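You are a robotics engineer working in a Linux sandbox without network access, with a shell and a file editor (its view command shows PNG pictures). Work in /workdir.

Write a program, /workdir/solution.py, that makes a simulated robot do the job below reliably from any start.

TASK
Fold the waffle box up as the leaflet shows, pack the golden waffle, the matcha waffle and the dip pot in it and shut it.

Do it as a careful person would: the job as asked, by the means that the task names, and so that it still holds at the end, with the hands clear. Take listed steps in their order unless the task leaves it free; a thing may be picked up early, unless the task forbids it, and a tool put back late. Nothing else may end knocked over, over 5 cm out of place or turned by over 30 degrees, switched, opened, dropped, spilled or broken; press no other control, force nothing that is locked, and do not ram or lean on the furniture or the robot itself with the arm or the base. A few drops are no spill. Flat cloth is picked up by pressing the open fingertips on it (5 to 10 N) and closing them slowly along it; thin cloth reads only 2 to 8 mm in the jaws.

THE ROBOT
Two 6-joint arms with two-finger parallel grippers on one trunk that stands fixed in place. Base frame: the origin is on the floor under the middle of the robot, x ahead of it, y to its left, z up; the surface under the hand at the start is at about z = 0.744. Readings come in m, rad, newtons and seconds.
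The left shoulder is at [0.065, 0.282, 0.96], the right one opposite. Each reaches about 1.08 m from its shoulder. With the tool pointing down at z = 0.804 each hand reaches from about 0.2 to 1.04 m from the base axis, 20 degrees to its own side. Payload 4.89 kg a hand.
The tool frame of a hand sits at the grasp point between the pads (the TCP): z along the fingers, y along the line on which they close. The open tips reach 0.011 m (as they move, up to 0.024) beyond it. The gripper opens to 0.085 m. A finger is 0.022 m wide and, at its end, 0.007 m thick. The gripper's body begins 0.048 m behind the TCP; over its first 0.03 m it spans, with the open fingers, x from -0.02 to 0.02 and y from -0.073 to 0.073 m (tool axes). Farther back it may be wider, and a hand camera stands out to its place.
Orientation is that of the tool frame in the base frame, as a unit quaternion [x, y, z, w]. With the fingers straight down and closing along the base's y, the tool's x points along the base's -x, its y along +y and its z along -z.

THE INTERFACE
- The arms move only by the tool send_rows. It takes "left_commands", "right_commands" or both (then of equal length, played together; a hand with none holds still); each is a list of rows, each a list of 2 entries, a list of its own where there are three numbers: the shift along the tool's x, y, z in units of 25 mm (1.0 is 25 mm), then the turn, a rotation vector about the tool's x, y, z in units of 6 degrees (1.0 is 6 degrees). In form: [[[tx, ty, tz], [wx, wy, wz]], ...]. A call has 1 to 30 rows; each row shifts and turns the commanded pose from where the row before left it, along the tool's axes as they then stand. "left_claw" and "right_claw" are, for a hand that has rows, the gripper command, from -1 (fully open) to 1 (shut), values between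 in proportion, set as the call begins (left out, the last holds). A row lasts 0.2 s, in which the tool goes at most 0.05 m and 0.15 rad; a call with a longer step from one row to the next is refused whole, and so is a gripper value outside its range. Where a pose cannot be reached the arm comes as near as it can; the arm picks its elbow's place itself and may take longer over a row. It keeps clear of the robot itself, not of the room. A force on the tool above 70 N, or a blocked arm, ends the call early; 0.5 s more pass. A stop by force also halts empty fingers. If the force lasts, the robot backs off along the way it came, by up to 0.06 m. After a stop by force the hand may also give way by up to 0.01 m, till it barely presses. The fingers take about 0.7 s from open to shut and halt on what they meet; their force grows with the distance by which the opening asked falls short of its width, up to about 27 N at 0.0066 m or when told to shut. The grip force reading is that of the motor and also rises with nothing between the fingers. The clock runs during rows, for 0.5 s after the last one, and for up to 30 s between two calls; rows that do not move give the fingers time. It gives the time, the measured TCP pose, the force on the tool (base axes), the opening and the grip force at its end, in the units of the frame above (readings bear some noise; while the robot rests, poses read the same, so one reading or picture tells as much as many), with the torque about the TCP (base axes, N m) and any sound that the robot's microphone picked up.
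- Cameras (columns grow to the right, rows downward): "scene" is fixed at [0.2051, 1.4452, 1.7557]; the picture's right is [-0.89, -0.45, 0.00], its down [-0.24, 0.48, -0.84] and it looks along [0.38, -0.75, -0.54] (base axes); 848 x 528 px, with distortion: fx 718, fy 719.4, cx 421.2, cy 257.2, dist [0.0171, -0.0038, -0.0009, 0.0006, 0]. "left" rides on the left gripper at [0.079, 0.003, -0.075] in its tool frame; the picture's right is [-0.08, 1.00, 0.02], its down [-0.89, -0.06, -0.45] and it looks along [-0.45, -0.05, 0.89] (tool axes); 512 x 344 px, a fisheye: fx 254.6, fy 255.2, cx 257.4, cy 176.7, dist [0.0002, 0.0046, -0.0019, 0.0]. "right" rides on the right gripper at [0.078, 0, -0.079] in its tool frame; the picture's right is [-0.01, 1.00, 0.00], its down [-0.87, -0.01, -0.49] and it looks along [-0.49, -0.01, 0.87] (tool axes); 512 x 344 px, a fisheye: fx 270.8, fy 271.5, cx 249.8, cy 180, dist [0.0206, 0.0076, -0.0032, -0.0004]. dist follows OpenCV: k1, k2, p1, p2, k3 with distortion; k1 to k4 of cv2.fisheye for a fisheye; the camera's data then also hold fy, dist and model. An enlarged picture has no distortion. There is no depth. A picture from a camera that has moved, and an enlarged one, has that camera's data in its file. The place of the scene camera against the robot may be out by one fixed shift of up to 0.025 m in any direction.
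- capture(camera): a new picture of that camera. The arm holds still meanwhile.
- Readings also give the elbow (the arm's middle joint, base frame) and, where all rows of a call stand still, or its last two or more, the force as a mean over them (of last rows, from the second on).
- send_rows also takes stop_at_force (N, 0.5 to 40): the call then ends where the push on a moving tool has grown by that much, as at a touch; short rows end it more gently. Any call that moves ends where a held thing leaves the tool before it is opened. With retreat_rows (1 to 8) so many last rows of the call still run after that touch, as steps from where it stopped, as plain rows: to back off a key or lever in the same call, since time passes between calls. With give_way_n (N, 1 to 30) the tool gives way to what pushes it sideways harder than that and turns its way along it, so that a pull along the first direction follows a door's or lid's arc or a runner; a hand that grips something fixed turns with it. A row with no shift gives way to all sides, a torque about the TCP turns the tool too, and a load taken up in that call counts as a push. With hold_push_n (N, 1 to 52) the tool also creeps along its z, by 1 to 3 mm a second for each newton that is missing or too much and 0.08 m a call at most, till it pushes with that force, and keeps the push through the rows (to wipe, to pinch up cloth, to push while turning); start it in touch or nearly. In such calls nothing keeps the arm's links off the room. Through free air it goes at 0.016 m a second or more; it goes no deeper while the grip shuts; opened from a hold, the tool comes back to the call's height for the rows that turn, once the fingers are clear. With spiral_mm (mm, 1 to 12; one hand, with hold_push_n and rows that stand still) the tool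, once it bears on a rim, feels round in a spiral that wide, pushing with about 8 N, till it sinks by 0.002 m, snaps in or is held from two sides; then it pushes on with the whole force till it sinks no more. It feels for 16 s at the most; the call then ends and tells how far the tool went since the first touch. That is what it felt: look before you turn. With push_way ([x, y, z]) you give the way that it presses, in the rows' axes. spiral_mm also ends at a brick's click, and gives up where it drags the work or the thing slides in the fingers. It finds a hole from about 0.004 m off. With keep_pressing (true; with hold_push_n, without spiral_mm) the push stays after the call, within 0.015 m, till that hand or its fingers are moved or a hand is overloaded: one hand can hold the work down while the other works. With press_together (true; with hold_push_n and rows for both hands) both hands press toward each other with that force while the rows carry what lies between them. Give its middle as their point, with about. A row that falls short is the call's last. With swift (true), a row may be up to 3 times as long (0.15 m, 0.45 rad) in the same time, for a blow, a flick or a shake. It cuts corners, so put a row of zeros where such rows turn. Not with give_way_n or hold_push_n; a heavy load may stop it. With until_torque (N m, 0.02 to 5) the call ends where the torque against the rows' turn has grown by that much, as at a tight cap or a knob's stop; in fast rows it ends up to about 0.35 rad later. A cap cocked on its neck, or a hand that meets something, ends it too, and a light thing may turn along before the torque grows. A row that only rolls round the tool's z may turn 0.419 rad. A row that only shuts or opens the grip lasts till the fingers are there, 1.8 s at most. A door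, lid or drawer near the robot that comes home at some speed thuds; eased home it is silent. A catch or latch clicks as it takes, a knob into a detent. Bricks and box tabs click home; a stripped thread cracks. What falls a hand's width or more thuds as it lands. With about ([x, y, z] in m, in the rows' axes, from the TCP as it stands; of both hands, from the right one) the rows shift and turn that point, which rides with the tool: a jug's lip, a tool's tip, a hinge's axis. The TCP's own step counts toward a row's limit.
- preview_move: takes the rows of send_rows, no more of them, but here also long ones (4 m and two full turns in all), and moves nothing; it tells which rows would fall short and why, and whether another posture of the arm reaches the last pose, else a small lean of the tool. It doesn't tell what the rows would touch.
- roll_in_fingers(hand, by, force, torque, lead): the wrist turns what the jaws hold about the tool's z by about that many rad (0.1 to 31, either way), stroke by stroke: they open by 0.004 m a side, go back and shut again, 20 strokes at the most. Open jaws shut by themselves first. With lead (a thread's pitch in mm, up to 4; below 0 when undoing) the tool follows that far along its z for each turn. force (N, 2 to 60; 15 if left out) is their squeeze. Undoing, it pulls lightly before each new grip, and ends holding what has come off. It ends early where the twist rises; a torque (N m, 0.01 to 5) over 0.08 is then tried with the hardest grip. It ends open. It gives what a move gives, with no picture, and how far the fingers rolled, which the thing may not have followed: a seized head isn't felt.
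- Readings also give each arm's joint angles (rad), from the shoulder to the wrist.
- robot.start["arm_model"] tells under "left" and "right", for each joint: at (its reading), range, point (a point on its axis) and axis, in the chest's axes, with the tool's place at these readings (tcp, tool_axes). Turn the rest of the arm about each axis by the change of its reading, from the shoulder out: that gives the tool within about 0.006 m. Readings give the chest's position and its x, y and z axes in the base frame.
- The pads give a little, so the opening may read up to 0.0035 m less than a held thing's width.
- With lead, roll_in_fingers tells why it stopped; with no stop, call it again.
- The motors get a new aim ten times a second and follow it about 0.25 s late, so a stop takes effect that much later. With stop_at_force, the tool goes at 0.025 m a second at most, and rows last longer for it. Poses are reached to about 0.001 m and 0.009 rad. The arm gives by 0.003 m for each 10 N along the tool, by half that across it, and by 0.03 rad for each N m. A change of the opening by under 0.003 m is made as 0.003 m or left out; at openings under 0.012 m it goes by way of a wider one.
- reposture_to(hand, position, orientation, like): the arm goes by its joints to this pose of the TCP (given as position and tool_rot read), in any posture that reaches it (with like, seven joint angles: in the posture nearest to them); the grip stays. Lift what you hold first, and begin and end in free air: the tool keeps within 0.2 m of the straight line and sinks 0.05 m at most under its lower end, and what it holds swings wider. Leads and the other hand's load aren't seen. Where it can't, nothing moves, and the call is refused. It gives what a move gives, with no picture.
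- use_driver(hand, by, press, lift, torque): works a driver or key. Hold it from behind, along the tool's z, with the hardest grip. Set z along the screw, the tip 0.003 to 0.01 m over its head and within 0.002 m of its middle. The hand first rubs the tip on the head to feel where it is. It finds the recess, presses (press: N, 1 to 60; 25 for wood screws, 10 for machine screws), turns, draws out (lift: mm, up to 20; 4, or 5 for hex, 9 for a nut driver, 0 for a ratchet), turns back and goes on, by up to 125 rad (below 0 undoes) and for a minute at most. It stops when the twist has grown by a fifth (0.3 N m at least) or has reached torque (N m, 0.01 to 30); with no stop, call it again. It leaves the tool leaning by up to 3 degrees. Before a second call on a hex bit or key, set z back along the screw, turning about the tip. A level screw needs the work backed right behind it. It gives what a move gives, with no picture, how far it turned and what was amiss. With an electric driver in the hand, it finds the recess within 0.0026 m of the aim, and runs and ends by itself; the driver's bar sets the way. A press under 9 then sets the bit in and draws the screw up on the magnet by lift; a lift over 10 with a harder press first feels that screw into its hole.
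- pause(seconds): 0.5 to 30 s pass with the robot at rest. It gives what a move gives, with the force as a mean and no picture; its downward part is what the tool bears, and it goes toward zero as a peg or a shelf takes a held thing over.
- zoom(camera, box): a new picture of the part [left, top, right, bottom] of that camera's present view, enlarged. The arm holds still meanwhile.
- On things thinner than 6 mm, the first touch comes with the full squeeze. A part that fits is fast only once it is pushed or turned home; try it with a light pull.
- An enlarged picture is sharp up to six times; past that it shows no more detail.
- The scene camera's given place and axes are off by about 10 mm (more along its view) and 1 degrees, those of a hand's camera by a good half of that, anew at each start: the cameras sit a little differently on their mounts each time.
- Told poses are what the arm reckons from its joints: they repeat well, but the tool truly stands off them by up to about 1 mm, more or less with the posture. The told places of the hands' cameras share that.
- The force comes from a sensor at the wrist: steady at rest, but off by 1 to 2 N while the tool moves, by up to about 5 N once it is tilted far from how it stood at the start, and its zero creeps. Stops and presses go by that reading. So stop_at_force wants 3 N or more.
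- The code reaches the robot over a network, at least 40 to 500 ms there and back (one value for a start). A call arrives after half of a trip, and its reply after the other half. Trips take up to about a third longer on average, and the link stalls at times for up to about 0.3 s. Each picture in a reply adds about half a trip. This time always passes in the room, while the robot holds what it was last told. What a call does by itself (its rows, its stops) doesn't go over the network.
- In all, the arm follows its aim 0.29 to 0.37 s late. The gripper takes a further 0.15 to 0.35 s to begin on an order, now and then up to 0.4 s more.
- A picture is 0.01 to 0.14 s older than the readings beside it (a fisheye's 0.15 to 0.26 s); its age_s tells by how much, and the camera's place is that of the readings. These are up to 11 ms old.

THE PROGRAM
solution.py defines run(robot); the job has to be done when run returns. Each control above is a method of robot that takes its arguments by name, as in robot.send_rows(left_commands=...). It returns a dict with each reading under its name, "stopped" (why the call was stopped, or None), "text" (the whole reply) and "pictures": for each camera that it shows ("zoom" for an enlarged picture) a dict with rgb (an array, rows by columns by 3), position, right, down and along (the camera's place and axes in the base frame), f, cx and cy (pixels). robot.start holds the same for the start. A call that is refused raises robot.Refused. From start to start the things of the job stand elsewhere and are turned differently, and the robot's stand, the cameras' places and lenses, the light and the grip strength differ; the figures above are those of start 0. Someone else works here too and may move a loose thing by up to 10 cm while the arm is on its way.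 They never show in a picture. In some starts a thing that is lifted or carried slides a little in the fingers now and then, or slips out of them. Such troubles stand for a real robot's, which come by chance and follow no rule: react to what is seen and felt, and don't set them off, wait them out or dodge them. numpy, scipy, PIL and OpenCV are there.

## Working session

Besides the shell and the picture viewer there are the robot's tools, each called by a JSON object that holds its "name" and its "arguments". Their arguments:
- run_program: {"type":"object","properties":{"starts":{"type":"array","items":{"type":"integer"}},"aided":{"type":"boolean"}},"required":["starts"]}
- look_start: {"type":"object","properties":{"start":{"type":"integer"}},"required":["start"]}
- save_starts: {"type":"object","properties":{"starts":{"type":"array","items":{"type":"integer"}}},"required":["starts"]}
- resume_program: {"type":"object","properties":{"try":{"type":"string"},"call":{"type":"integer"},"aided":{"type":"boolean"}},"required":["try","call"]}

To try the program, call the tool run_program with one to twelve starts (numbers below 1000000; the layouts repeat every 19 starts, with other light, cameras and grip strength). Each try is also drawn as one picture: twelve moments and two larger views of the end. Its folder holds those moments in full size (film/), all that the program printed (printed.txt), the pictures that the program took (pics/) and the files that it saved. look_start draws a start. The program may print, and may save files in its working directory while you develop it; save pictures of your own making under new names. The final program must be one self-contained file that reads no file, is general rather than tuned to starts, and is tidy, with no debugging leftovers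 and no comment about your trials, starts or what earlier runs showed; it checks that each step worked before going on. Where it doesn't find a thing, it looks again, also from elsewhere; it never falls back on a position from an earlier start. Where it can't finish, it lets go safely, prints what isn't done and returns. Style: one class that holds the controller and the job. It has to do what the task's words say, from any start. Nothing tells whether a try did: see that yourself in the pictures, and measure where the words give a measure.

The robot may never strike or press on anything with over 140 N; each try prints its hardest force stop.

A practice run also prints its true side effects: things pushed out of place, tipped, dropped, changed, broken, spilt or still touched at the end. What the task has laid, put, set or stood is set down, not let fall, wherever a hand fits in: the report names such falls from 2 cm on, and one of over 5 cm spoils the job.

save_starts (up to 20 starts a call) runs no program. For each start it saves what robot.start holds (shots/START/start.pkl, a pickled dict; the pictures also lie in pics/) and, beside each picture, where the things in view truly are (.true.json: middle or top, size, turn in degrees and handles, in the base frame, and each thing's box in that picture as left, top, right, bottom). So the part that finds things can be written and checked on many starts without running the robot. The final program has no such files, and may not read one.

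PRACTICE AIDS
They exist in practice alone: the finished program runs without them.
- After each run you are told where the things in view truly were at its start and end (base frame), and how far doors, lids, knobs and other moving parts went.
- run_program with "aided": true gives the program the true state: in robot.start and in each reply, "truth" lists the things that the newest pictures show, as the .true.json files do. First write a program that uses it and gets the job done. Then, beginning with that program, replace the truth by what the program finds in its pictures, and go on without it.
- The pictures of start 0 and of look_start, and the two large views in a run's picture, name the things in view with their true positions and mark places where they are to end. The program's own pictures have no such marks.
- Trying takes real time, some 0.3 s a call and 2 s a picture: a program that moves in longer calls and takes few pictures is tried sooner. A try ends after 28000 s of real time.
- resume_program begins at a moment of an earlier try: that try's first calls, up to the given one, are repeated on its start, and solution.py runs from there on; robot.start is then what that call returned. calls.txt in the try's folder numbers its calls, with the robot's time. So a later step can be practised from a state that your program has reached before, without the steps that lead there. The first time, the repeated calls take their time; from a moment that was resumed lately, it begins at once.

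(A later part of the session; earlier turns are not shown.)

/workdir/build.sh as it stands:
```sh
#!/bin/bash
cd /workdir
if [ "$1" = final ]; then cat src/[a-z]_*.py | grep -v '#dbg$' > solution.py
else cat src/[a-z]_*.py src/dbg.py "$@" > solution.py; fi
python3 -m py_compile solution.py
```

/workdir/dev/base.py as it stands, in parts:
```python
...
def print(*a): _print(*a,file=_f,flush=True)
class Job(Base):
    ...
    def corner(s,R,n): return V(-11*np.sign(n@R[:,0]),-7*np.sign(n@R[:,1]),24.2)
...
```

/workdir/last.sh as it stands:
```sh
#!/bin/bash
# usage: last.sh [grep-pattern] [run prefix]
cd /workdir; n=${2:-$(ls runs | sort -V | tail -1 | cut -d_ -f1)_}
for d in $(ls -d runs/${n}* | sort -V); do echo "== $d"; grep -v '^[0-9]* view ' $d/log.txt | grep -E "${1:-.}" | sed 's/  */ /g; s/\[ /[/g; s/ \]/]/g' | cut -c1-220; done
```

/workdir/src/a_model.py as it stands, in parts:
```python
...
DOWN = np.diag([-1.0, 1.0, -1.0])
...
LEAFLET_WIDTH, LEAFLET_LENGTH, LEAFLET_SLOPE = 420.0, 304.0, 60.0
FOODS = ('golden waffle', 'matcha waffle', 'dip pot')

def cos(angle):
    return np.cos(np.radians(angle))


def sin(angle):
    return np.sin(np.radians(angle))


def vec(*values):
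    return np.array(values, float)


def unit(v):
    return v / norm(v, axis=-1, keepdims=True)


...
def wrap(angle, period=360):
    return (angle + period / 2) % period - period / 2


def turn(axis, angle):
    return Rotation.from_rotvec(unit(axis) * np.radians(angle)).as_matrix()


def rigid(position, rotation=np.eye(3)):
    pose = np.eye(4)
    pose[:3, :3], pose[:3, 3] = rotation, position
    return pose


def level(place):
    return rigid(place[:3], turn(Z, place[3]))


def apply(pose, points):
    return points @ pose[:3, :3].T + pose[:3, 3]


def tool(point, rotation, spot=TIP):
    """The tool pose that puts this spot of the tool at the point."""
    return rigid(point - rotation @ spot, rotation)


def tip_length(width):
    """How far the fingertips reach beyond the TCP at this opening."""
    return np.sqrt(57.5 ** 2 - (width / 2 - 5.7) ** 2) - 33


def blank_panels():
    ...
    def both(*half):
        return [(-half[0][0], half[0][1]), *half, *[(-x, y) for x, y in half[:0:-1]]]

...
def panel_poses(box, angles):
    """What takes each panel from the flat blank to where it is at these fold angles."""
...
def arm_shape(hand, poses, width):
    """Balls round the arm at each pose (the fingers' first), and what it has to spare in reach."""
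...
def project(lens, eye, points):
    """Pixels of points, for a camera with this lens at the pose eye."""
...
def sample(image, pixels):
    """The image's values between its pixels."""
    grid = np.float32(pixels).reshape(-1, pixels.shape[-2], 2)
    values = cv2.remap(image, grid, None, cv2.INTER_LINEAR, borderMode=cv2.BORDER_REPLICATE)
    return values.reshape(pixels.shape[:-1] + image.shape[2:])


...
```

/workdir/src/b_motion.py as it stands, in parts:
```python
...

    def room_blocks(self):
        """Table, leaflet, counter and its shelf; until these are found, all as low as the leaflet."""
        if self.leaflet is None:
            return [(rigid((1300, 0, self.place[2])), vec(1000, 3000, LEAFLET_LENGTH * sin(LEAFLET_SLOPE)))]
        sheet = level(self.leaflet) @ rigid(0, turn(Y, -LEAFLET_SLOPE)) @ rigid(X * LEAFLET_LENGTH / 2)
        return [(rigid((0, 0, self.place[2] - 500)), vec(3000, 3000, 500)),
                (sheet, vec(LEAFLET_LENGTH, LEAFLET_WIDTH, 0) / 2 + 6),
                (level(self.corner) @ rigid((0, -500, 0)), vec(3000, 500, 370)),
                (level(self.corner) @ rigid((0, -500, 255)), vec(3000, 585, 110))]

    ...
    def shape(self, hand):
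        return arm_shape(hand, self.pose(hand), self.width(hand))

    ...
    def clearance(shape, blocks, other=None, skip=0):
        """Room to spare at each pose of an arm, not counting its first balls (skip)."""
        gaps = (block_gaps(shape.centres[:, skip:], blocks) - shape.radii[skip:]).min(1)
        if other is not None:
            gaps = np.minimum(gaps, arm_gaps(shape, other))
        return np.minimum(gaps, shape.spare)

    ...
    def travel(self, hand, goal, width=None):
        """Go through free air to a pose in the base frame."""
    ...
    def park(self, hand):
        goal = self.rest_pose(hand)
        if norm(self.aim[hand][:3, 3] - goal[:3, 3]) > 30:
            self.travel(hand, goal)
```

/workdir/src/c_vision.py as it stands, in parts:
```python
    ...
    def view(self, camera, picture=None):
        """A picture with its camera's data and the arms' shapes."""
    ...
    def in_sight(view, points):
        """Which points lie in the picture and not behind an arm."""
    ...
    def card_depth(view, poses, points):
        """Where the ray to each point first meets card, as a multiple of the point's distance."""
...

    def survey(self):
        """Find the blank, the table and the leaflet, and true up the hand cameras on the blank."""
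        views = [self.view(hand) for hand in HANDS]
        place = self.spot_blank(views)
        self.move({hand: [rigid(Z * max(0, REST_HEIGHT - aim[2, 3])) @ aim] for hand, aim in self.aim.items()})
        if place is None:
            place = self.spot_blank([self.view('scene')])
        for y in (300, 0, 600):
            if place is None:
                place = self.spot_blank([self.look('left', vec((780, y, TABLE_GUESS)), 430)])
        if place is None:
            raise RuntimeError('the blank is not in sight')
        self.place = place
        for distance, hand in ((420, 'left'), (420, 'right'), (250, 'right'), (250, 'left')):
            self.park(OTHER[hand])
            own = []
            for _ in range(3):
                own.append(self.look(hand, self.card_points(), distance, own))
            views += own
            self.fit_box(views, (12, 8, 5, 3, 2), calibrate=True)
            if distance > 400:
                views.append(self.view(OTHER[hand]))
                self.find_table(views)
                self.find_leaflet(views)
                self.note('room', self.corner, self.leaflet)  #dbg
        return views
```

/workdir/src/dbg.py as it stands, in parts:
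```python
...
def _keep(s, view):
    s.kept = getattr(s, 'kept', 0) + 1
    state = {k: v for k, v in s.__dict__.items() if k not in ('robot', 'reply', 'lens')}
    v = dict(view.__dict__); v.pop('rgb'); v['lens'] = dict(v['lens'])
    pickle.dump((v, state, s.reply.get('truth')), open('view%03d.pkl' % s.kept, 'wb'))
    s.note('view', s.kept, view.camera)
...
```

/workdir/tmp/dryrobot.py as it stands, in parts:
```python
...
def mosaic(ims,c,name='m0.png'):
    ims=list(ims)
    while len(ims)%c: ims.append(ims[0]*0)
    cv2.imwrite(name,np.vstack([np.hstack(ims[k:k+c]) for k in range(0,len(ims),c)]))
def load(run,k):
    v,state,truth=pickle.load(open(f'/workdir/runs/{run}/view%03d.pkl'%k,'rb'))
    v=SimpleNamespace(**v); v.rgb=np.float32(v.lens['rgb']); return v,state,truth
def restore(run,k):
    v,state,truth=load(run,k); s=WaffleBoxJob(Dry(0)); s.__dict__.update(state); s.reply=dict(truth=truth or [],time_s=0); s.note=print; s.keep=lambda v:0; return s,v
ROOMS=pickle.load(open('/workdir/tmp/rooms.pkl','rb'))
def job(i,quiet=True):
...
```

{"name": "run_program", "arguments": {"starts": [4,6], "aided": true}}

```text
start 4: the program ran to its end; ended at 77 s after 45 calls; force stops 0; side effects: none; picture: runs/045_start4/film.png
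truly, at the start (base frame, m): waffle box middle [0.775, 0.021, 0.743], turned -175.0 degrees; golden waffle middle [0.71, -0.399, 0.752], turned -164.0 degrees; waffle box inside top [0.775, 0.019, 0.744], turned -175.0 degrees; matcha waffle middle [0.867, -0.503, 0.752], turned 32.0 degrees; dip pot middle [0.893, -0.363, 0.754], turned -135.0 degrees; waffle box right front ear middle [0.647, 0.112, 0.743], turned to -0.0 degrees (shut 90.0, open 0.0); waffle box right side middle [0.657, 0.01, 0.743], turned to -0.0 degrees (shut 90.0, open 0.0); waffle box right back ear middle [0.667, -0.092, 0.743], turned to 0.0 degrees (shut 90.0, open 0.0); waffle box lid flap middle [0.803, -0.273, 0.743], turned to 0.0 degrees (shut 90.0, open 0.0); waffle box right lid wing middle [0.687, -0.193, 0.743], turned to 0.0 degrees (shut 90.0, open 0.0); waffle box front wall middle [0.765, 0.124, 0.743], turned to -0.0 degrees (shut 90.0, open 0.0); waffle box wall top middle [0.762, 0.153, 0.743], turned to -0.0 degrees (shut 90.0, open 0.0); waffle box inner wall middle [0.759, 0.183, 0.743], turned to -0.0 degrees (shut 90.0, open 0.0); waffle box back wall middle [0.784, -0.082, 0.743], turned to -0.0 degrees (shut 90.0, open 0.0); waffle box lid middle [0.794, -0.18, 0.743], turned to 0.0 degrees (shut 90.0, open 0.0)
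truly, at the end (base frame, m): waffle box middle [0.775, 0.021, 0.743], turned -175.0 degrees; golden waffle middle [0.71, -0.399, 0.752], turned -164.0 degrees; waffle box inside top [0.775, 0.019, 0.744], turned -175.0 degrees; matcha waffle middle [0.867, -0.503, 0.752], turned 32.0 degrees; dip pot middle [0.892, -0.363, 0.754], turned -135.0 degrees; waffle box lid flap middle [0.803, -0.273, 0.743], turned to 0.0 degrees (shut 90.0, open 0.0); waffle box left lid wing middle [0.901, -0.173, 0.743], turned to 0.0 degrees (shut 90.0, open 0.0); waffle box lid middle [0.794, -0.18, 0.743], turned to 0.0 degrees (shut 90.0, open 0.0); waffle box leaflet middle [1.11, -0.178, 0.874], turned -89.0 degrees; waffle box right lid wing middle [0.687, -0.193, 0.743], turned to 0.0 degrees (shut 90.0, open 0.0); waffle box left back ear middle [0.902, -0.07, 0.743], turned to 0.0 degrees (shut 90.0, open 0.0); waffle box back wall middle [0.784, -0.082, 0.743], turned to -0.0 degrees (shut 90.0, open 0.0); waffle box right back ear middle [0.667, -0.092, 0.743], turned to 0.0 degrees (shut 90.0, open 0.0); waffle box left side middle [0.892, 0.032, 0.743], turned to -0.0 degrees (shut 90.0, open 0.0); waffle box right front ear middle [0.647, 0.112, 0.743], turned to -0.0 degrees (shut 90.0, open 0.0); waffle box right side middle [0.657, 0.01, 0.743], turned to -0.0 degrees (shut 90.0, open 0.0)
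truly, parts that move: waffle box right front ear turns from 90 (shut) to 0 (open) degrees: -0 at the start, -0 to -0 on the way, -0 at the end; waffle box right side turns from 90 (shut) to 0 (open) degrees: -0 at the start, -0 to -0 on the way, -0 at the end; waffle box right back ear turns from 90 (shut) to 0 (open) degrees: 0 at the start, 0 to 0 on the way, 0 at the end; waffle box lid flap turns from 90 (shut) to 0 (open) degrees: 0 at the start, 0 to 0 on the way, 0 at the end; waffle box right lid wing turns from 90 (shut) to 0 (open) degrees: 0 at the start, 0 to 0 on the way, 0 at the end; waffle box front wall turns from 90 (shut) to 0 (open) degrees: -0 at the start, -0 to -0 on the way, -0 at the end; waffle box wall top turns from 90 (shut) to 0 (open) degrees: -0 at the start, -0 to -0 on the way, -0 at the end; waffle box inner wall turns from 90 (shut) to 0 (open) degrees: -0 at the start, -0 to -0 on the way, -0 at the end

start 6: the program ran to its end; ended at 140 s after 82 calls; force stops 0; side effects: none; picture: runs/045_start6/film.png
truly, at the start (base frame, m): waffle box middle [0.777, 0.012, 0.733], turned -2.0 degrees; golden waffle middle [0.903, -0.308, 0.742], turned -7.0 degrees; waffle box inside top [0.777, 0.014, 0.735], turned -2.0 degrees; matcha waffle middle [0.721, -0.436, 0.742], turned 64.0 degrees; dip pot middle [0.868, -0.399, 0.745], turned 68.0 degrees; waffle box left back ear middle [0.663, 0.119, 0.733], turned to 0.0 degrees (shut 90.0, open 0.0); waffle box left side middle [0.659, 0.017, 0.733], turned to -0.0 degrees (shut 90.0, open 0.0); waffle box left lid wing middle [0.678, 0.22, 0.733], turned to 0.0 degrees (shut 90.0, open 0.0); waffle box left front ear middle [0.655, -0.086, 0.733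], turned to -0.0 degrees (shut 90.0, open 0.0); waffle box back wall middle [0.781, 0.115, 0.733], turned to -0.0 degrees (shut 90.0, open 0.0); waffle box lid middle [0.785, 0.213, 0.733], turned to 0.0 degrees (shut 90.0, open 0.0); waffle box inner wall middle [0.77, -0.151, 0.733], turned to -0.0 degrees (shut 90.0, open 0.0); waffle box lid flap middle [0.788, 0.306, 0.733], turned to 0.0 degrees (shut 90.0, open 0.0)
truly, at the end (base frame, m): waffle box middle [0.777, 0.012, 0.733], turned -2.0 degrees; golden waffle middle [0.903, -0.307, 0.742], turned -7.0 degrees; waffle box inside top [0.777, 0.014, 0.735], turned -2.0 degrees; matcha waffle middle [0.713, -0.446, 0.742], turned 61.0 degrees; dip pot middle [0.868, -0.397, 0.745], turned 68.0 degrees; waffle box inner wall middle [0.77, -0.151, 0.733], turned to -0.0 degrees (shut 90.0, open 0.0); waffle box wall top middle [0.771, -0.121, 0.733], turned to -0.0 degrees (shut 90.0, open 0.0); waffle box right front ear middle [0.89, -0.095, 0.733], turned to -0.0 degrees (shut 90.0, open 0.0); waffle box front wall middle [0.772, -0.091, 0.733], turned to -0.0 degrees (shut 90.0, open 0.0); waffle box left front ear middle [0.655, -0.086, 0.733], turned to -0.0 degrees (shut 90.0, open 0.0); waffle box leaflet middle [1.049, -0.04, 0.864], turned -96.0 degrees; waffle box right side middle [0.895, 0.007, 0.733], turned to -0.0 degrees (shut 90.0, open 0.0); waffle box left back ear middle [0.663, 0.119, 0.733], turned to 0.0 degrees (shut 90.0, open 0.0)
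truly, parts that move: waffle box left back ear turns from 90 (shut) to 0 (open) degrees: 0 at the start, 0 to 0 on the way, 0 at the end; waffle box left side turns from 90 (shut) to 0 (open) degrees: -0 at the start, -0 to -0 on the way, -0 at the end; waffle box left lid wing turns from 90 (shut) to 0 (open) degrees: 0 at the start, 0 to 0 on the way, 0 at the end; waffle box left front ear turns from 90 (shut) to 0 (open) degrees: -0 at the start, -0 to -0 on the way, -0 at the end; waffle box back wall turns from 90 (shut) to 0 (open) degrees: -0 at the start, -0 to -0 on the way, -0 at the end; waffle box lid turns from 90 (shut) to 0 (open) degrees: 0 at the start, 0 to 0 on the way, 0 at the end; waffle box inner wall turns from 90 (shut) to 0 (open) degrees: -0 at the start, -0 to -0 on the way, -0 at the end; waffle box lid flap turns from 90 (shut) to 0 (open) degrees: 0 at the start, 0 to 0 on the way, 0 at the end
```

```bash
cd /workdir; ./last.sh | grep -v 'held thing'; grep -c 'held thing' runs/045_*/log.txt
```

```text
== runs/045_start4
2 golden waffle [108. 51. 22.] gap -0.37885891158987306
2 matcha waffle [108. 51. 22.] gap -93.22722731336967
2 dip pot [49. 49. 26.] gap 23.973579993662838
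69 |1: -0.2 1.6 1.4 |2: -0.6 5.0 5.9 |3: -0.6 8.5 8.2 |4: -0.6 13.5 13.4 |5: -0.9 22.7 21.4 |6: -1.5 27.5 26.9 |7: -1.5 29.9 30.8
71 lifted ([0.759, 0.785], 0) [-0.1 0.1 -0.4] -1.50 30.3
== runs/045_start6
2 golden waffle [102. 48. 22.] gap 23.690236195410762
35 |1: -0.4 0.1 0.4 |2: -2.8 0.7 0.4 |3: -2.8 0.8 0.9
37 lifted ([0.746, 0.768], 0) [-0.2 0.1 -0.7] -2.80 0.7
44 matcha waffle [102. 48. 22.] gap 12.14540330387672
48 >> ['the right forearm leant on something, up to 65 N', 'hardest press of base, trunk or arm so far: 64 N']
48 resync right [1.3 8.8 -0.1]
50 >> ['the right forearm leant on something, up to 80 N', 'hardest press of base, trunk or arm so far: 78 N', 'stopped in row 2 (right hand): the arm was blocked (forearm on something outside); the commanded pose is now
52 >> ['the right forearm leant on something, up to 67 N', 'hardest press of base, trunk or arm so far: 78 N', 'stopped in row 6 (right hand): the arm was blocked; the commanded pose is now the measured one']
54 >> ['the right forearm leant on something, up to 28 N', 'hardest press of base, trunk or arm so far: 78 N']
57 >> ['the right forearm leant on something, up to 25 N', 'hardest press of base, trunk or arm so far: 78 N']
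62 >> ['the right forearm leant on something, up to 25 N', 'hardest press of base, trunk or arm so far: 78 N']
66 >> ['the right forearm leant on something, up to 17 N', 'hardest press of base, trunk or arm so far: 78 N']
71 >> ['the right forearm leant on something, up to 18 N', 'hardest press of base, trunk or arm so far: 78 N']
74 >> ['the right forearm leant on something, up to 18 N', 'hardest press of base, trunk or arm so far: 78 N']
79 >> ['the right forearm leant on something, up to 20 N', 'hardest press of base, trunk or arm so far: 78 N']
82 >> ['the right forearm leant on something, up to 21 N', 'hardest press of base, trunk or arm so far: 78 N']
85 |1: -0.8 0.1 0.1 |2: -1.7 0.0 0.2 |3: -2.8 0.0 0.0 |4: -3.6 0.2 0.0
87 >> ['the right forearm leant on something, up to 78 N', 'hardest press of base, trunk or arm so far: 78 N', 'stopped in row 3 (right hand): the arm was blocked (forearm on something outside); the commanded pose is now
87 lifted ([0.732, 0.753], 0) [-0.2 -0. 0.1] -3.60 0.0
89 >> ['the right forearm leant on something, up to 21 N', 'hardest press of base, trunk or arm so far: 78 N']
91 >> ['the right forearm leant on something, up to 37 N', 'hardest press of base, trunk or arm so far: 78 N']
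93 >> ['the right forearm leant on something, up to 72 N', 'hardest press of base, trunk or arm so far: 78 N', 'stopped in row 2 (right hand): the arm was blocked (forearm on something outside); the commanded pose is now
93 dip pot [51. 51. 26.] gap 44.847778168580476
96 >> ['the right forearm leant on something, up to 14 N', 'hardest press of base, trunk or arm so far: 78 N']
98 >> ['hardest press of base, trunk or arm so far: 78 N']
100 >> ['hardest press of base, trunk or arm so far: 78 N']
104 >> ['hardest press of base, trunk or arm so far: 78 N']
109 >> ['hardest press of base, trunk or arm so far: 78 N']
117 >> ['hardest press of base, trunk or arm so far: 78 N']
120 >> ['hardest press of base, trunk or arm so far: 78 N']
125 >> ['hardest press of base, trunk or arm so far: 78 N']
132 |1: -0.6 0.1 0.0 |2: -1.9 0.1 0.1 |3: -2.1 1.7 1.6 |4: -3.8 2.0 2.2
134 >> ['hardest press of base, trunk or arm so far: 78 N']
134 lifted ([0.749, 0.775], 0) [0.5 0.2 -1.] -3.80 1.7
136 >> ['hardest press of base, trunk or arm so far: 78 N']
138 >> ['hardest press of base, trunk or arm so far: 78 N']
140 >> ['hardest press of base, trunk or arm so far: 78 N']
runs/045_start4/log.txt:1
runs/045_start6/log.txt:2
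```

```bash
cd /workdir && cat > tmp/t4.py <<'EOF'
exec(open('/workdir/tmp/dryrobot.py').read())
ims=[]
for run,lay in (('044_start20',1),('044_start26',7),('044_start37',18),('041_start8',8)):
    n=len([f for f in os.listdir('/workdir/runs/'+run) if f.startswith('view')])
    s,_=restore(run,n); print(run,'rooms corner in survey frame',apply(inv(level(s.corner)),np.array(ROOMS[lay][1][:3])),ROOMS[lay][1][3]-s.corner[3])
    y,z=np.meshgrid(np.arange(-100,200),np.arange(420,-30,-1)); acc=np.zeros(y.shape+(3,))
    for k in range(1,n+1):
        v=load(run,k)[0]; v.eye=v.told@s.trim[v.camera]; e=apply(inv(level(s.corner)),v.eye[:3,3])
        A=np.arange(150,360,.1); d=np.c_[0*A,cos(A),sin(A)]; D=max(150,e[1])
        P=apply(level(s.corner),e+d[:,None]*D+X*np.linspace(-.7,.7,40)[:,None]*D)
        px=project(v.lens,v.eye,P); m=s.in_sight(v,P); c=sample(v.rgb,px)
        g=(c[4:]-c[:-4])*(m[4:]&m[:-4])[...,None]; g=norm(g.sum(1),axis=1)/np.maximum(m[2:-2].sum(1),6)
        a=np.degrees(np.arctan2(z-e[2],y-e[1]))%360
        val=np.interp(a,A[2:-2],np.where((g>=np.roll(g,1))&(g>=np.roll(g,-1))&(g>14),np.minimum(g,50),0))
        acc[...,0 if e[2]<300 else 1 if e[1]>480 else 2]+=val*4
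    im=np.uint8(np.clip(acc,0,255)); im[:,100:300:50]//=2; im[:,100:300:50]+=60; im[20::100]//=2; im[20::100]+=60; im[:,-1]=255
    ims.append(im)
mosaic(ims,4)
EOF
python3 tmp/t4.py
```

```text
044_start20 rooms corner in survey frame [-7.  -0.9  0.1] -0.5
044_start26 rooms corner in survey frame [ -0.4 -18.    1.6] 0.5
044_start37 rooms corner in survey frame [-9.6 -3.5  0.2] -0.5
041_start8 rooms corner in survey frame [-21.6   7.2  -1. ] -2.5
```

View /workdir/tmp/m0.png

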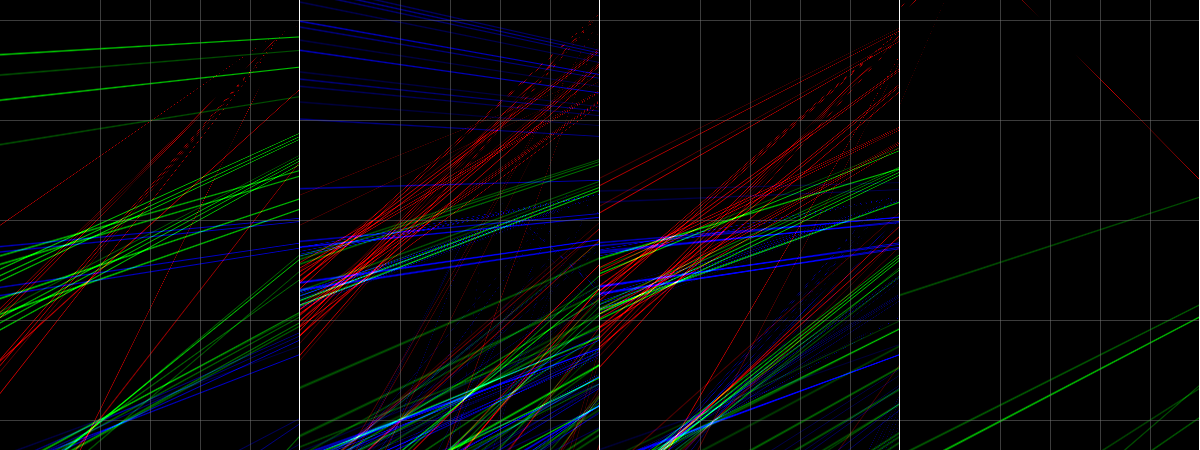

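```bash
cd /workdir && cat > dev/x4.py <<'EOF'
def trial(s):
    s.survey(); s.park('right'); C=level(s.corner)
    for y,z in ((560,200),(520,380),(480,600),(380,520)):
        best=None
        for x in (-100,0,100):
          for up in (Z,-Z,X,-X):
            e=apply(C,vec(x,y,z)); a=unit(apply(C,vec(x,40,260))-e); r=unit(np.cross(a,C[:3,:3]@up))
            P=rigid(e,np.column_stack([r,np.cross(a,r),a]))@inv(s.mount['left'])
            g=s.clearance(arm_shape('left',P,85),s.room_blocks(),s.shape('right'))[0]
            if P[2,2]<-.15 and g>60 and (best is None or g>best[0]): best=g,P
        if best: s.travel('left',best[1]); s.view('left'); s.note('shelf view',y,z,best[0])
EOF
./build.sh dev/x4.py; cat > tmp/t3.py <<'EOF'
exec(open('/workdir/tmp/dryrobot.py').read())
s=job(6); s.note=print; s.survey=lambda:s.park('left'); trial(s)
f=s.foods[FOODS[1]]; sh=arm_shape('right',level(f.place)@tool(Z*67,DOWN,Z*tip_length(48)),60)
print(np.c_[apply(inv(level(s.corner)),sh.centres[0]),sh.radii][35:47:2].round())
EOF
python3 tmp/t3.py
```

```text
shelf view 560 200 168.5
shelf view 520 380 138.23122963713988
shelf view 480 600 76.08422015700191
[[ -23.  140.  330.   43.]
 [ -47.  180.  355.   43.]
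 [-107.  191.  404.   43.]
 [-167.  202.  453.   43.]
 [-227.  214.  503.   43.]
 [-286.  225.  552.   43.]]
```

{"name": "run_program", "arguments": {"starts": [25], "aided": true}}

```text
start 25: the program ran to its end; ended at 134 s after 44 calls; force stops 0; side effects: none; picture: runs/046_start25/film.png
truly, at the start (base frame, m): waffle box middle [0.777, 0.012, 0.733], turned -2.0 degrees; golden waffle middle [0.903, -0.308, 0.742], turned -7.0 degrees; waffle box inside top [0.777, 0.014, 0.735], turned -2.0 degrees; matcha waffle middle [0.721, -0.436, 0.742], turned 64.0 degrees; dip pot middle [0.868, -0.399, 0.745], turned 68.0 degrees; waffle box left back ear middle [0.663, 0.119, 0.733], turned to 0.0 degrees (shut 90.0, open 0.0); waffle box left lid wing middle [0.678, 0.22, 0.733], turned to 0.0 degrees (shut 90.0, open 0.0); waffle box left side middle [0.659, 0.017, 0.733], turned to -0.0 degrees (shut 90.0, open 0.0); waffle box back wall middle [0.781, 0.115, 0.733], turned to -0.0 degrees (shut 90.0, open 0.0); waffle box lid middle [0.785, 0.213, 0.733], turned to 0.0 degrees (shut 90.0, open 0.0); waffle box lid flap middle [0.788, 0.306, 0.733], turned to 0.0 degrees (shut 90.0, open 0.0); waffle box left front ear middle [0.655, -0.086, 0.733], turned to -0.0 degrees (shut 90.0, open 0.0); waffle box right back ear middle [0.899, 0.11, 0.733], turned to 0.0 degrees (shut 90.0, open 0.0); waffle box right lid wing middle [0.892, 0.212, 0.733], turned to 0.0 degrees (shut 90.0, open 0.0); waffle box front wall middle [0.772, -0.091, 0.733], turned to -0.0 degrees (shut 90.0, open 0.0); waffle box right side middle [0.895, 0.007, 0.733], turned to -0.0 degrees (shut 90.0, open 0.0)
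truly, at the end (base frame, m): waffle box middle [0.777, 0.012, 0.733], turned -2.0 degrees; golden waffle middle [0.903, -0.308, 0.742], turned -7.0 degrees; waffle box inside top [0.777, 0.014, 0.735], turned -2.0 degrees; matcha waffle middle [0.721, -0.436, 0.742], turned 64.0 degrees; dip pot middle [0.868, -0.399, 0.745], turned 68.0 degrees
truly, parts that move: waffle box left back ear turns from 90 (shut) to 0 (open) degrees: 0 at the start, 0 to 0 on the way, 0 at the end; waffle box left lid wing turns from 90 (shut) to 0 (open) degrees: 0 at the start, 0 to 0 on the way, 0 at the end; waffle box left side turns from 90 (shut) to 0 (open) degrees: -0 at the start, -0 to -0 on the way, -0 at the end; waffle box back wall turns from 90 (shut) to 0 (open) degrees: -0 at the start, -0 to -0 on the way, -0 at the end; waffle box lid turns from 90 (shut) to 0 (open) degrees: 0 at the start, 0 to 0 on the way, 0 at the end; waffle box lid flap turns from 90 (shut) to 0 (open) degrees: 0 at the start, 0 to 0 on the way, 0 at the end; waffle box left front ear turns from 90 (shut) to 0 (open) degrees: -0 at the start, -0 to -0 on the way, -0 at the end; waffle box right back ear turns from 90 (shut) to 0 (open) degrees: 0 at the start, 0 to 0 on the way, 0 at the end
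```

```bash
cd /workdir && ./last.sh 'room|fit|Err|>>' && sed -i "s/(('044_start20',1),.*/(('046_start25',6),):/; s/for k in range(1,n+1):/for k in range(n-3,n+1):/; s/np.arange(150,360,.1)/np.arange(120,360,.1)/; s/1 if e\[1\]>480 else 2/1 if e[2]<450 else 2/; s/^mosaic(ims,4)/mosaic([np.hstack([im[:344]]+[np.uint8(load(run,k)[0].rgb)[:,:,::-1] for k in (n-1,n)])],1)/" tmp/t4.py && python3 tmp/t4.py
```

```text
== runs/046_start25
28 fit_box share 0.87 n 1241 rms 0.23 [778.4 12. 732.2 358.2] true-est [-1.4 -0. -0.7] yaw -0.2 t0
28 room [603.4 -695.1 732.2 -2.5] [957.2 -27. 732.2 -5.9]
58 fit_box share 0.85 n 2288 rms 0.27 [777.1 11.7 732. 357.6] true-est [-0.1 0.3 -0.5] yaw 0.4 t0
58 room [595.5 -701.8 732. -3.] [955.7 -27.5 732. -6.4]
84 fit_box share 0.83 n 3018 rms 0.27 [777. 11.8 731.6 357.7] true-est [-0. 0.2 -0.1] yaw 0.3 t0
119 fit_box share 0.82 n 3628 rms 0.31 [777.1 11.7 731.7 357.7] true-est [-0.1 0.3 -0.2] yaw 0.3 t0
046_start25 rooms corner in survey frame [ 9.3 -9.9  0. ] 0.5
```

View /workdir/tmp/m0.png

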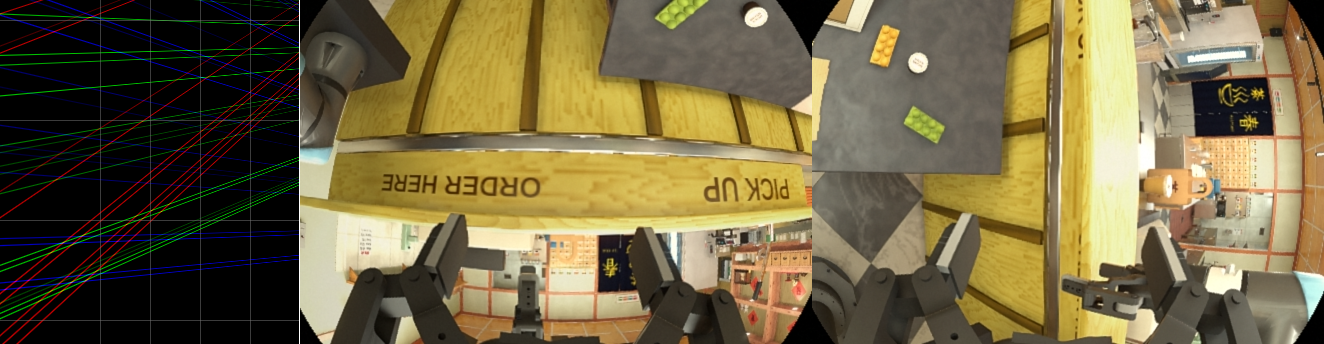

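```bash
cd /workdir && python3 - <<'EOF'
p='src/b_motion.py'; t=open(p).read()
t=t.replace("rigid((0, -500, 255)), vec(3000, 585, 110))","rigid((0, -500, 350)), vec(3000, 612, 28))")
open(p,'w').write(t)
p='src/c_vision.py'; t=open(p).read()
a=t.index("    def survey(self):")
t=t[:a]+'''    def spot_food(self, view, name, lift=0):
        """Find a food by its colour and shape, lying this high above the table. Tells if it was seen."""
        pot, cell = name == 'dip pot', 1.25
        x, y = np.meshgrid(np.arange(-10, 700, cell), np.arange(0, 1200, cell))
        grid = apply(level(self.corner), np.dstack([x, y, 0 * x]))
        grid[..., 2] = self.place[2] + lift + (POT_HEIGHT if pot else WAFFLE_RIM)
        rough = grid[::6, ::6]
        eye, rays = apply(inv(self.leaflet_sheet()), view.eye[:3, 3]), apply(inv(self.leaflet_sheet()), rough)
        crossing = eye + (rays - eye) * eye[2] / (eye[2] - rays[..., 2:])
        hidden = (rays[..., 2] < 30) & (abs(crossing) < vec(LEAFLET_LENGTH, LEAFLET_WIDTH, 1) / 2 + 4).all(2)
        bare = self.in_sight(view, rough) & ~hidden
        bare &= np.isinf(self.card_depth(view, panel_poses(self.box, self.angles), rough))
        if bare.sum() < 50:
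            return False
        colours = np.log(sample(view.rgb, project(view.lens, view.eye, grid)) + 4)
        red, green, blue = np.moveaxis(colours - np.median(colours[::6, ::6][bare], 0), 2, 0)
        mask = {'golden waffle': (green - blue > 0.48) & (red - green > 0.08) & (red > -0.5),
                'matcha waffle': (green - blue > 0.35) & (red - green < 0.0) & (green > -0.7),
                'dip pot': (blue > 0.5) & (red - blue < 0.25)}[name]
        in_frame = self.in_sight(SimpleNamespace(lens=view.lens, eye=view.eye, arms=[]), rough) & ~hidden
        mask = np.uint8(mask) * cv2.resize(np.uint8(in_frame), mask.shape[::-1])
        found = []
        for contour in cv2.findContours(cv2.medianBlur(mask, 3), cv2.RETR_EXTERNAL, cv2.CHAIN_APPROX_NONE)[0]:
            middle, sides, yaw = cv2.minAreaRect(contour)
            length, width = cell * (max(sides) + 0.3), cell * (min(sides) + 0.3)
            filled = cv2.contourArea(cv2.convexHull(contour)) * cell ** 2 / (length * width)
            if pot:
                likely = 36 < width < 60 and length < 1.12 * width and 0.68 < filled < 0.86
                length = width = (length + width) / 2
            else:
                likely = 86 < length < 125 and 1.7 < length / width < 2.45 and filled > 0.8
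            if likely:
                place = np.r_[apply(level(self.corner), vec(cell * middle[0] - 10, cell * middle[1], 0))[:2],
                              self.place[2] + lift, self.corner[3] + yaw + 90 * (sides[1] > sides[0])]
                found.append((filled, place, vec(length, width, POT_HEIGHT if pot else WAFFLE_HEIGHT)))
        if found:
            _, place, size = max(found, key=lambda entry: entry[0])
            self.foods[name] = SimpleNamespace(place=place, size=size)
        self.mask = mask  #dbg
        return bool(found)

'''+t[a:]
open(p,'w').write(t)
p='src/b_motion.py'; t=open(p).read()
t=t.replace('''    def room_blocks(self):''','''    def leaflet_sheet(self):
        """The pose of the leaflet's middle, with x up the sheet and z out of its face."""
        return level(self.leaflet) @ rigid(0, turn(Y, -LEAFLET_SLOPE)) @ rigid(X * LEAFLET_LENGTH / 2)

    def room_blocks(self):''').replace('''        sheet = level(self.leaflet) @ rigid(0, turn(Y, -LEAFLET_SLOPE)) @ rigid(X * LEAFLET_LENGTH / 2)
        return [''','        return [').replace('(sheet, vec','(self.leaflet_sheet(), vec')
open(p,'w').write(t)
p='src/a_model.py'; t=open(p).read()
t=t.replace("FOODS = (","POT_HEIGHT, WAFFLE_HEIGHT, WAFFLE_RIM = 24.0, 21.0, 8.0\nFOODS = (")
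open(p,'w').write(t)
p='src/dbg.py'; t=open(p).read()
t=t.replace("('robot', 'reply', 'lens')","('robot', 'reply', 'lens', 'mask')")
open(p,'w').write(t)
EOF
./build.sh dev/x4.py; cat > tmp/t5.py <<'EOF'
exec(open('/workdir/tmp/dryrobot.py').read())
rows={n:[] for n in FOODS}; miss=[]
for run,lay in (('044_start20',1),('044_start26',7),('044_start37',18),('046_start25',6)):
    n=len([f for f in os.listdir('/workdir/runs/'+run) if f.startswith('view')])
    s,_=restore(run,n); T=job(lay).foods
    for k in range(1,n+1):
        v=load(run,k)[0]; v.eye=v.told@s.trim[v.camera]
        for name,f in T.items():
            P=apply(level(f.place),vec((1,1,0),(1,-1,0),(-1,-1,0),(-1,1,0))*f.size/2); vis=s.in_sight(v,P).all()
            d=f.place[:3]-v.eye[:3,3]; s.foods={}
            if s.spot_food(v,name):
                g=s.foods[name]; e=(g.place-f.place)[:2]; u=unit(d[:2])
                rows[name].append([lay,k,vis,norm(d),norm(d[:2])/-d[2],e@u,e@[u[1],-u[0]],wrap(g.place[3]-f.place[3],180)*('pot' not in name),*(g.size-f.size)[:2]])
            elif vis: miss.append(f'{lay}/{k}{name[0]} {norm(d):.0f} {norm(d[:2])/-d[2]:.1f}')
for n in FOODS:
    R=np.array(rows[n]); print(n,len(R),'max',abs(R[:,5:]).max(0),'slope',np.polyfit(R[:,4],R[:,5],1)); print(R[R[:,3]<300])
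print(miss)
EOF
time python3 tmp/t5.py
```

```text
golden waffle 45 max [ 5.6  6.2  2.7 18.2 14.8] slope [ 1.6 -0.3]
[[  1.   18.    1.  243.3   0.   -0.2  -0.3   0.5   0.8   1. ]
 [  7.   18.    1.  227.1   0.   -0.3   0.4   0.    0.6  -1.9]
 [  7.   19.    1.  235.7   0.3   1.1  -1.7   0.    1.4  -0.1]
 [  7.   21.    0.  283.2   0.7   0.1  -6.2   0.  -12.7   1.6]
 [  7.   25.    0.  269.2   0.6   0.5   1.3   0.    0.6  -0.1]
 [ 18.   18.    1.  228.    0.   -1.3   0.7   0.6   0.4  -1.5]
 [ 18.   19.    1.  236.2   0.3   1.    0.4   0.    0.6  -0.9]
 [ 18.   23.    1.  263.5   0.6   1.5  -0.4  -0.1   1.4   1.1]
 [ 18.   24.    1.  288.1   0.8   0.9  -0.8   0.    1.1   0.6]]
matcha waffle 36 max [ 4.9  4.1  1.  15.8 20.6] slope [1.6 0.3]
[[  7.   18.    0.  281.3   0.7   0.4   1.   -0.2   5.6   3.2]
 [  7.   21.    1.  227.5   0.   -0.4  -1.1  -0.1   2.    2.2]
 [  7.   22.    1.  235.6   0.2   1.1  -0.8   0.4   3.6   0.6]
 [  7.   24.    1.  242.2   0.4  -0.8  -0.8  -0.6   2.2   2.1]
 [  7.   25.    0.  232.8   0.2   2.4  -4.1   0.3  -3.9   1.7]
 [ 18.   21.    1.  236.    0.3   1.    1.1  -0.2   2.7   1.9]
 [ 18.   22.    1.  263.5   0.6   1.2   0.5  -0.3   2.8   2.9]]
dip pot 46 max [503.   28.1   0.    5.    5. ] slope [  1.9 -13.5]
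[[  1.   18.    1.  259.1   0.4  -0.    0.9   0.    0.1   0.1]
 [  7.   20.    1.  277.    2.1  -6.6  -0.9  -0.    1.4   1.4]
 [  7.   21.    1.  246.    0.4  -0.4  -0.9  -0.   -0.5  -0.5]
 [  7.   22.    1.  267.9   0.6  -0.7  -1.4  -0.    0.6   0.6]
 [  7.   24.    1.  228.2   0.    1.   -0.7   0.   -0.5  -0.5]
 [  7.   25.    1.  263.4   0.6  -0.5  -0.8  -0.   -0.5  -0.5]
 [ 18.   18.    1.  264.6   0.6  -1.6   0.5   0.   -0.2  -0.2]
 [ 18.   19.    1.  253.8   0.5  -1.1   0.1   0.   -0.1  -0.1]
 [ 18.   23.    1.  227.8   0.   -0.6   0.6   0.   -1.5  -1.5]
 [ 18.   24.    1.  235.5   0.3  -0.8  -0.2   0.   -0.9  -0.9]
 [ 18.   25.    0.  143.8   0.6  -1.3   1.    0.   -2.8  -2.8]]
['7/20g 145 0.7', '18/7m 645 1.2', '18/12m 577 2.1', '18/13m 702 2.7', '18/16g 641 2.3']
real	0m16.143s
user	0m14.908s
sys	0m2.002s
```

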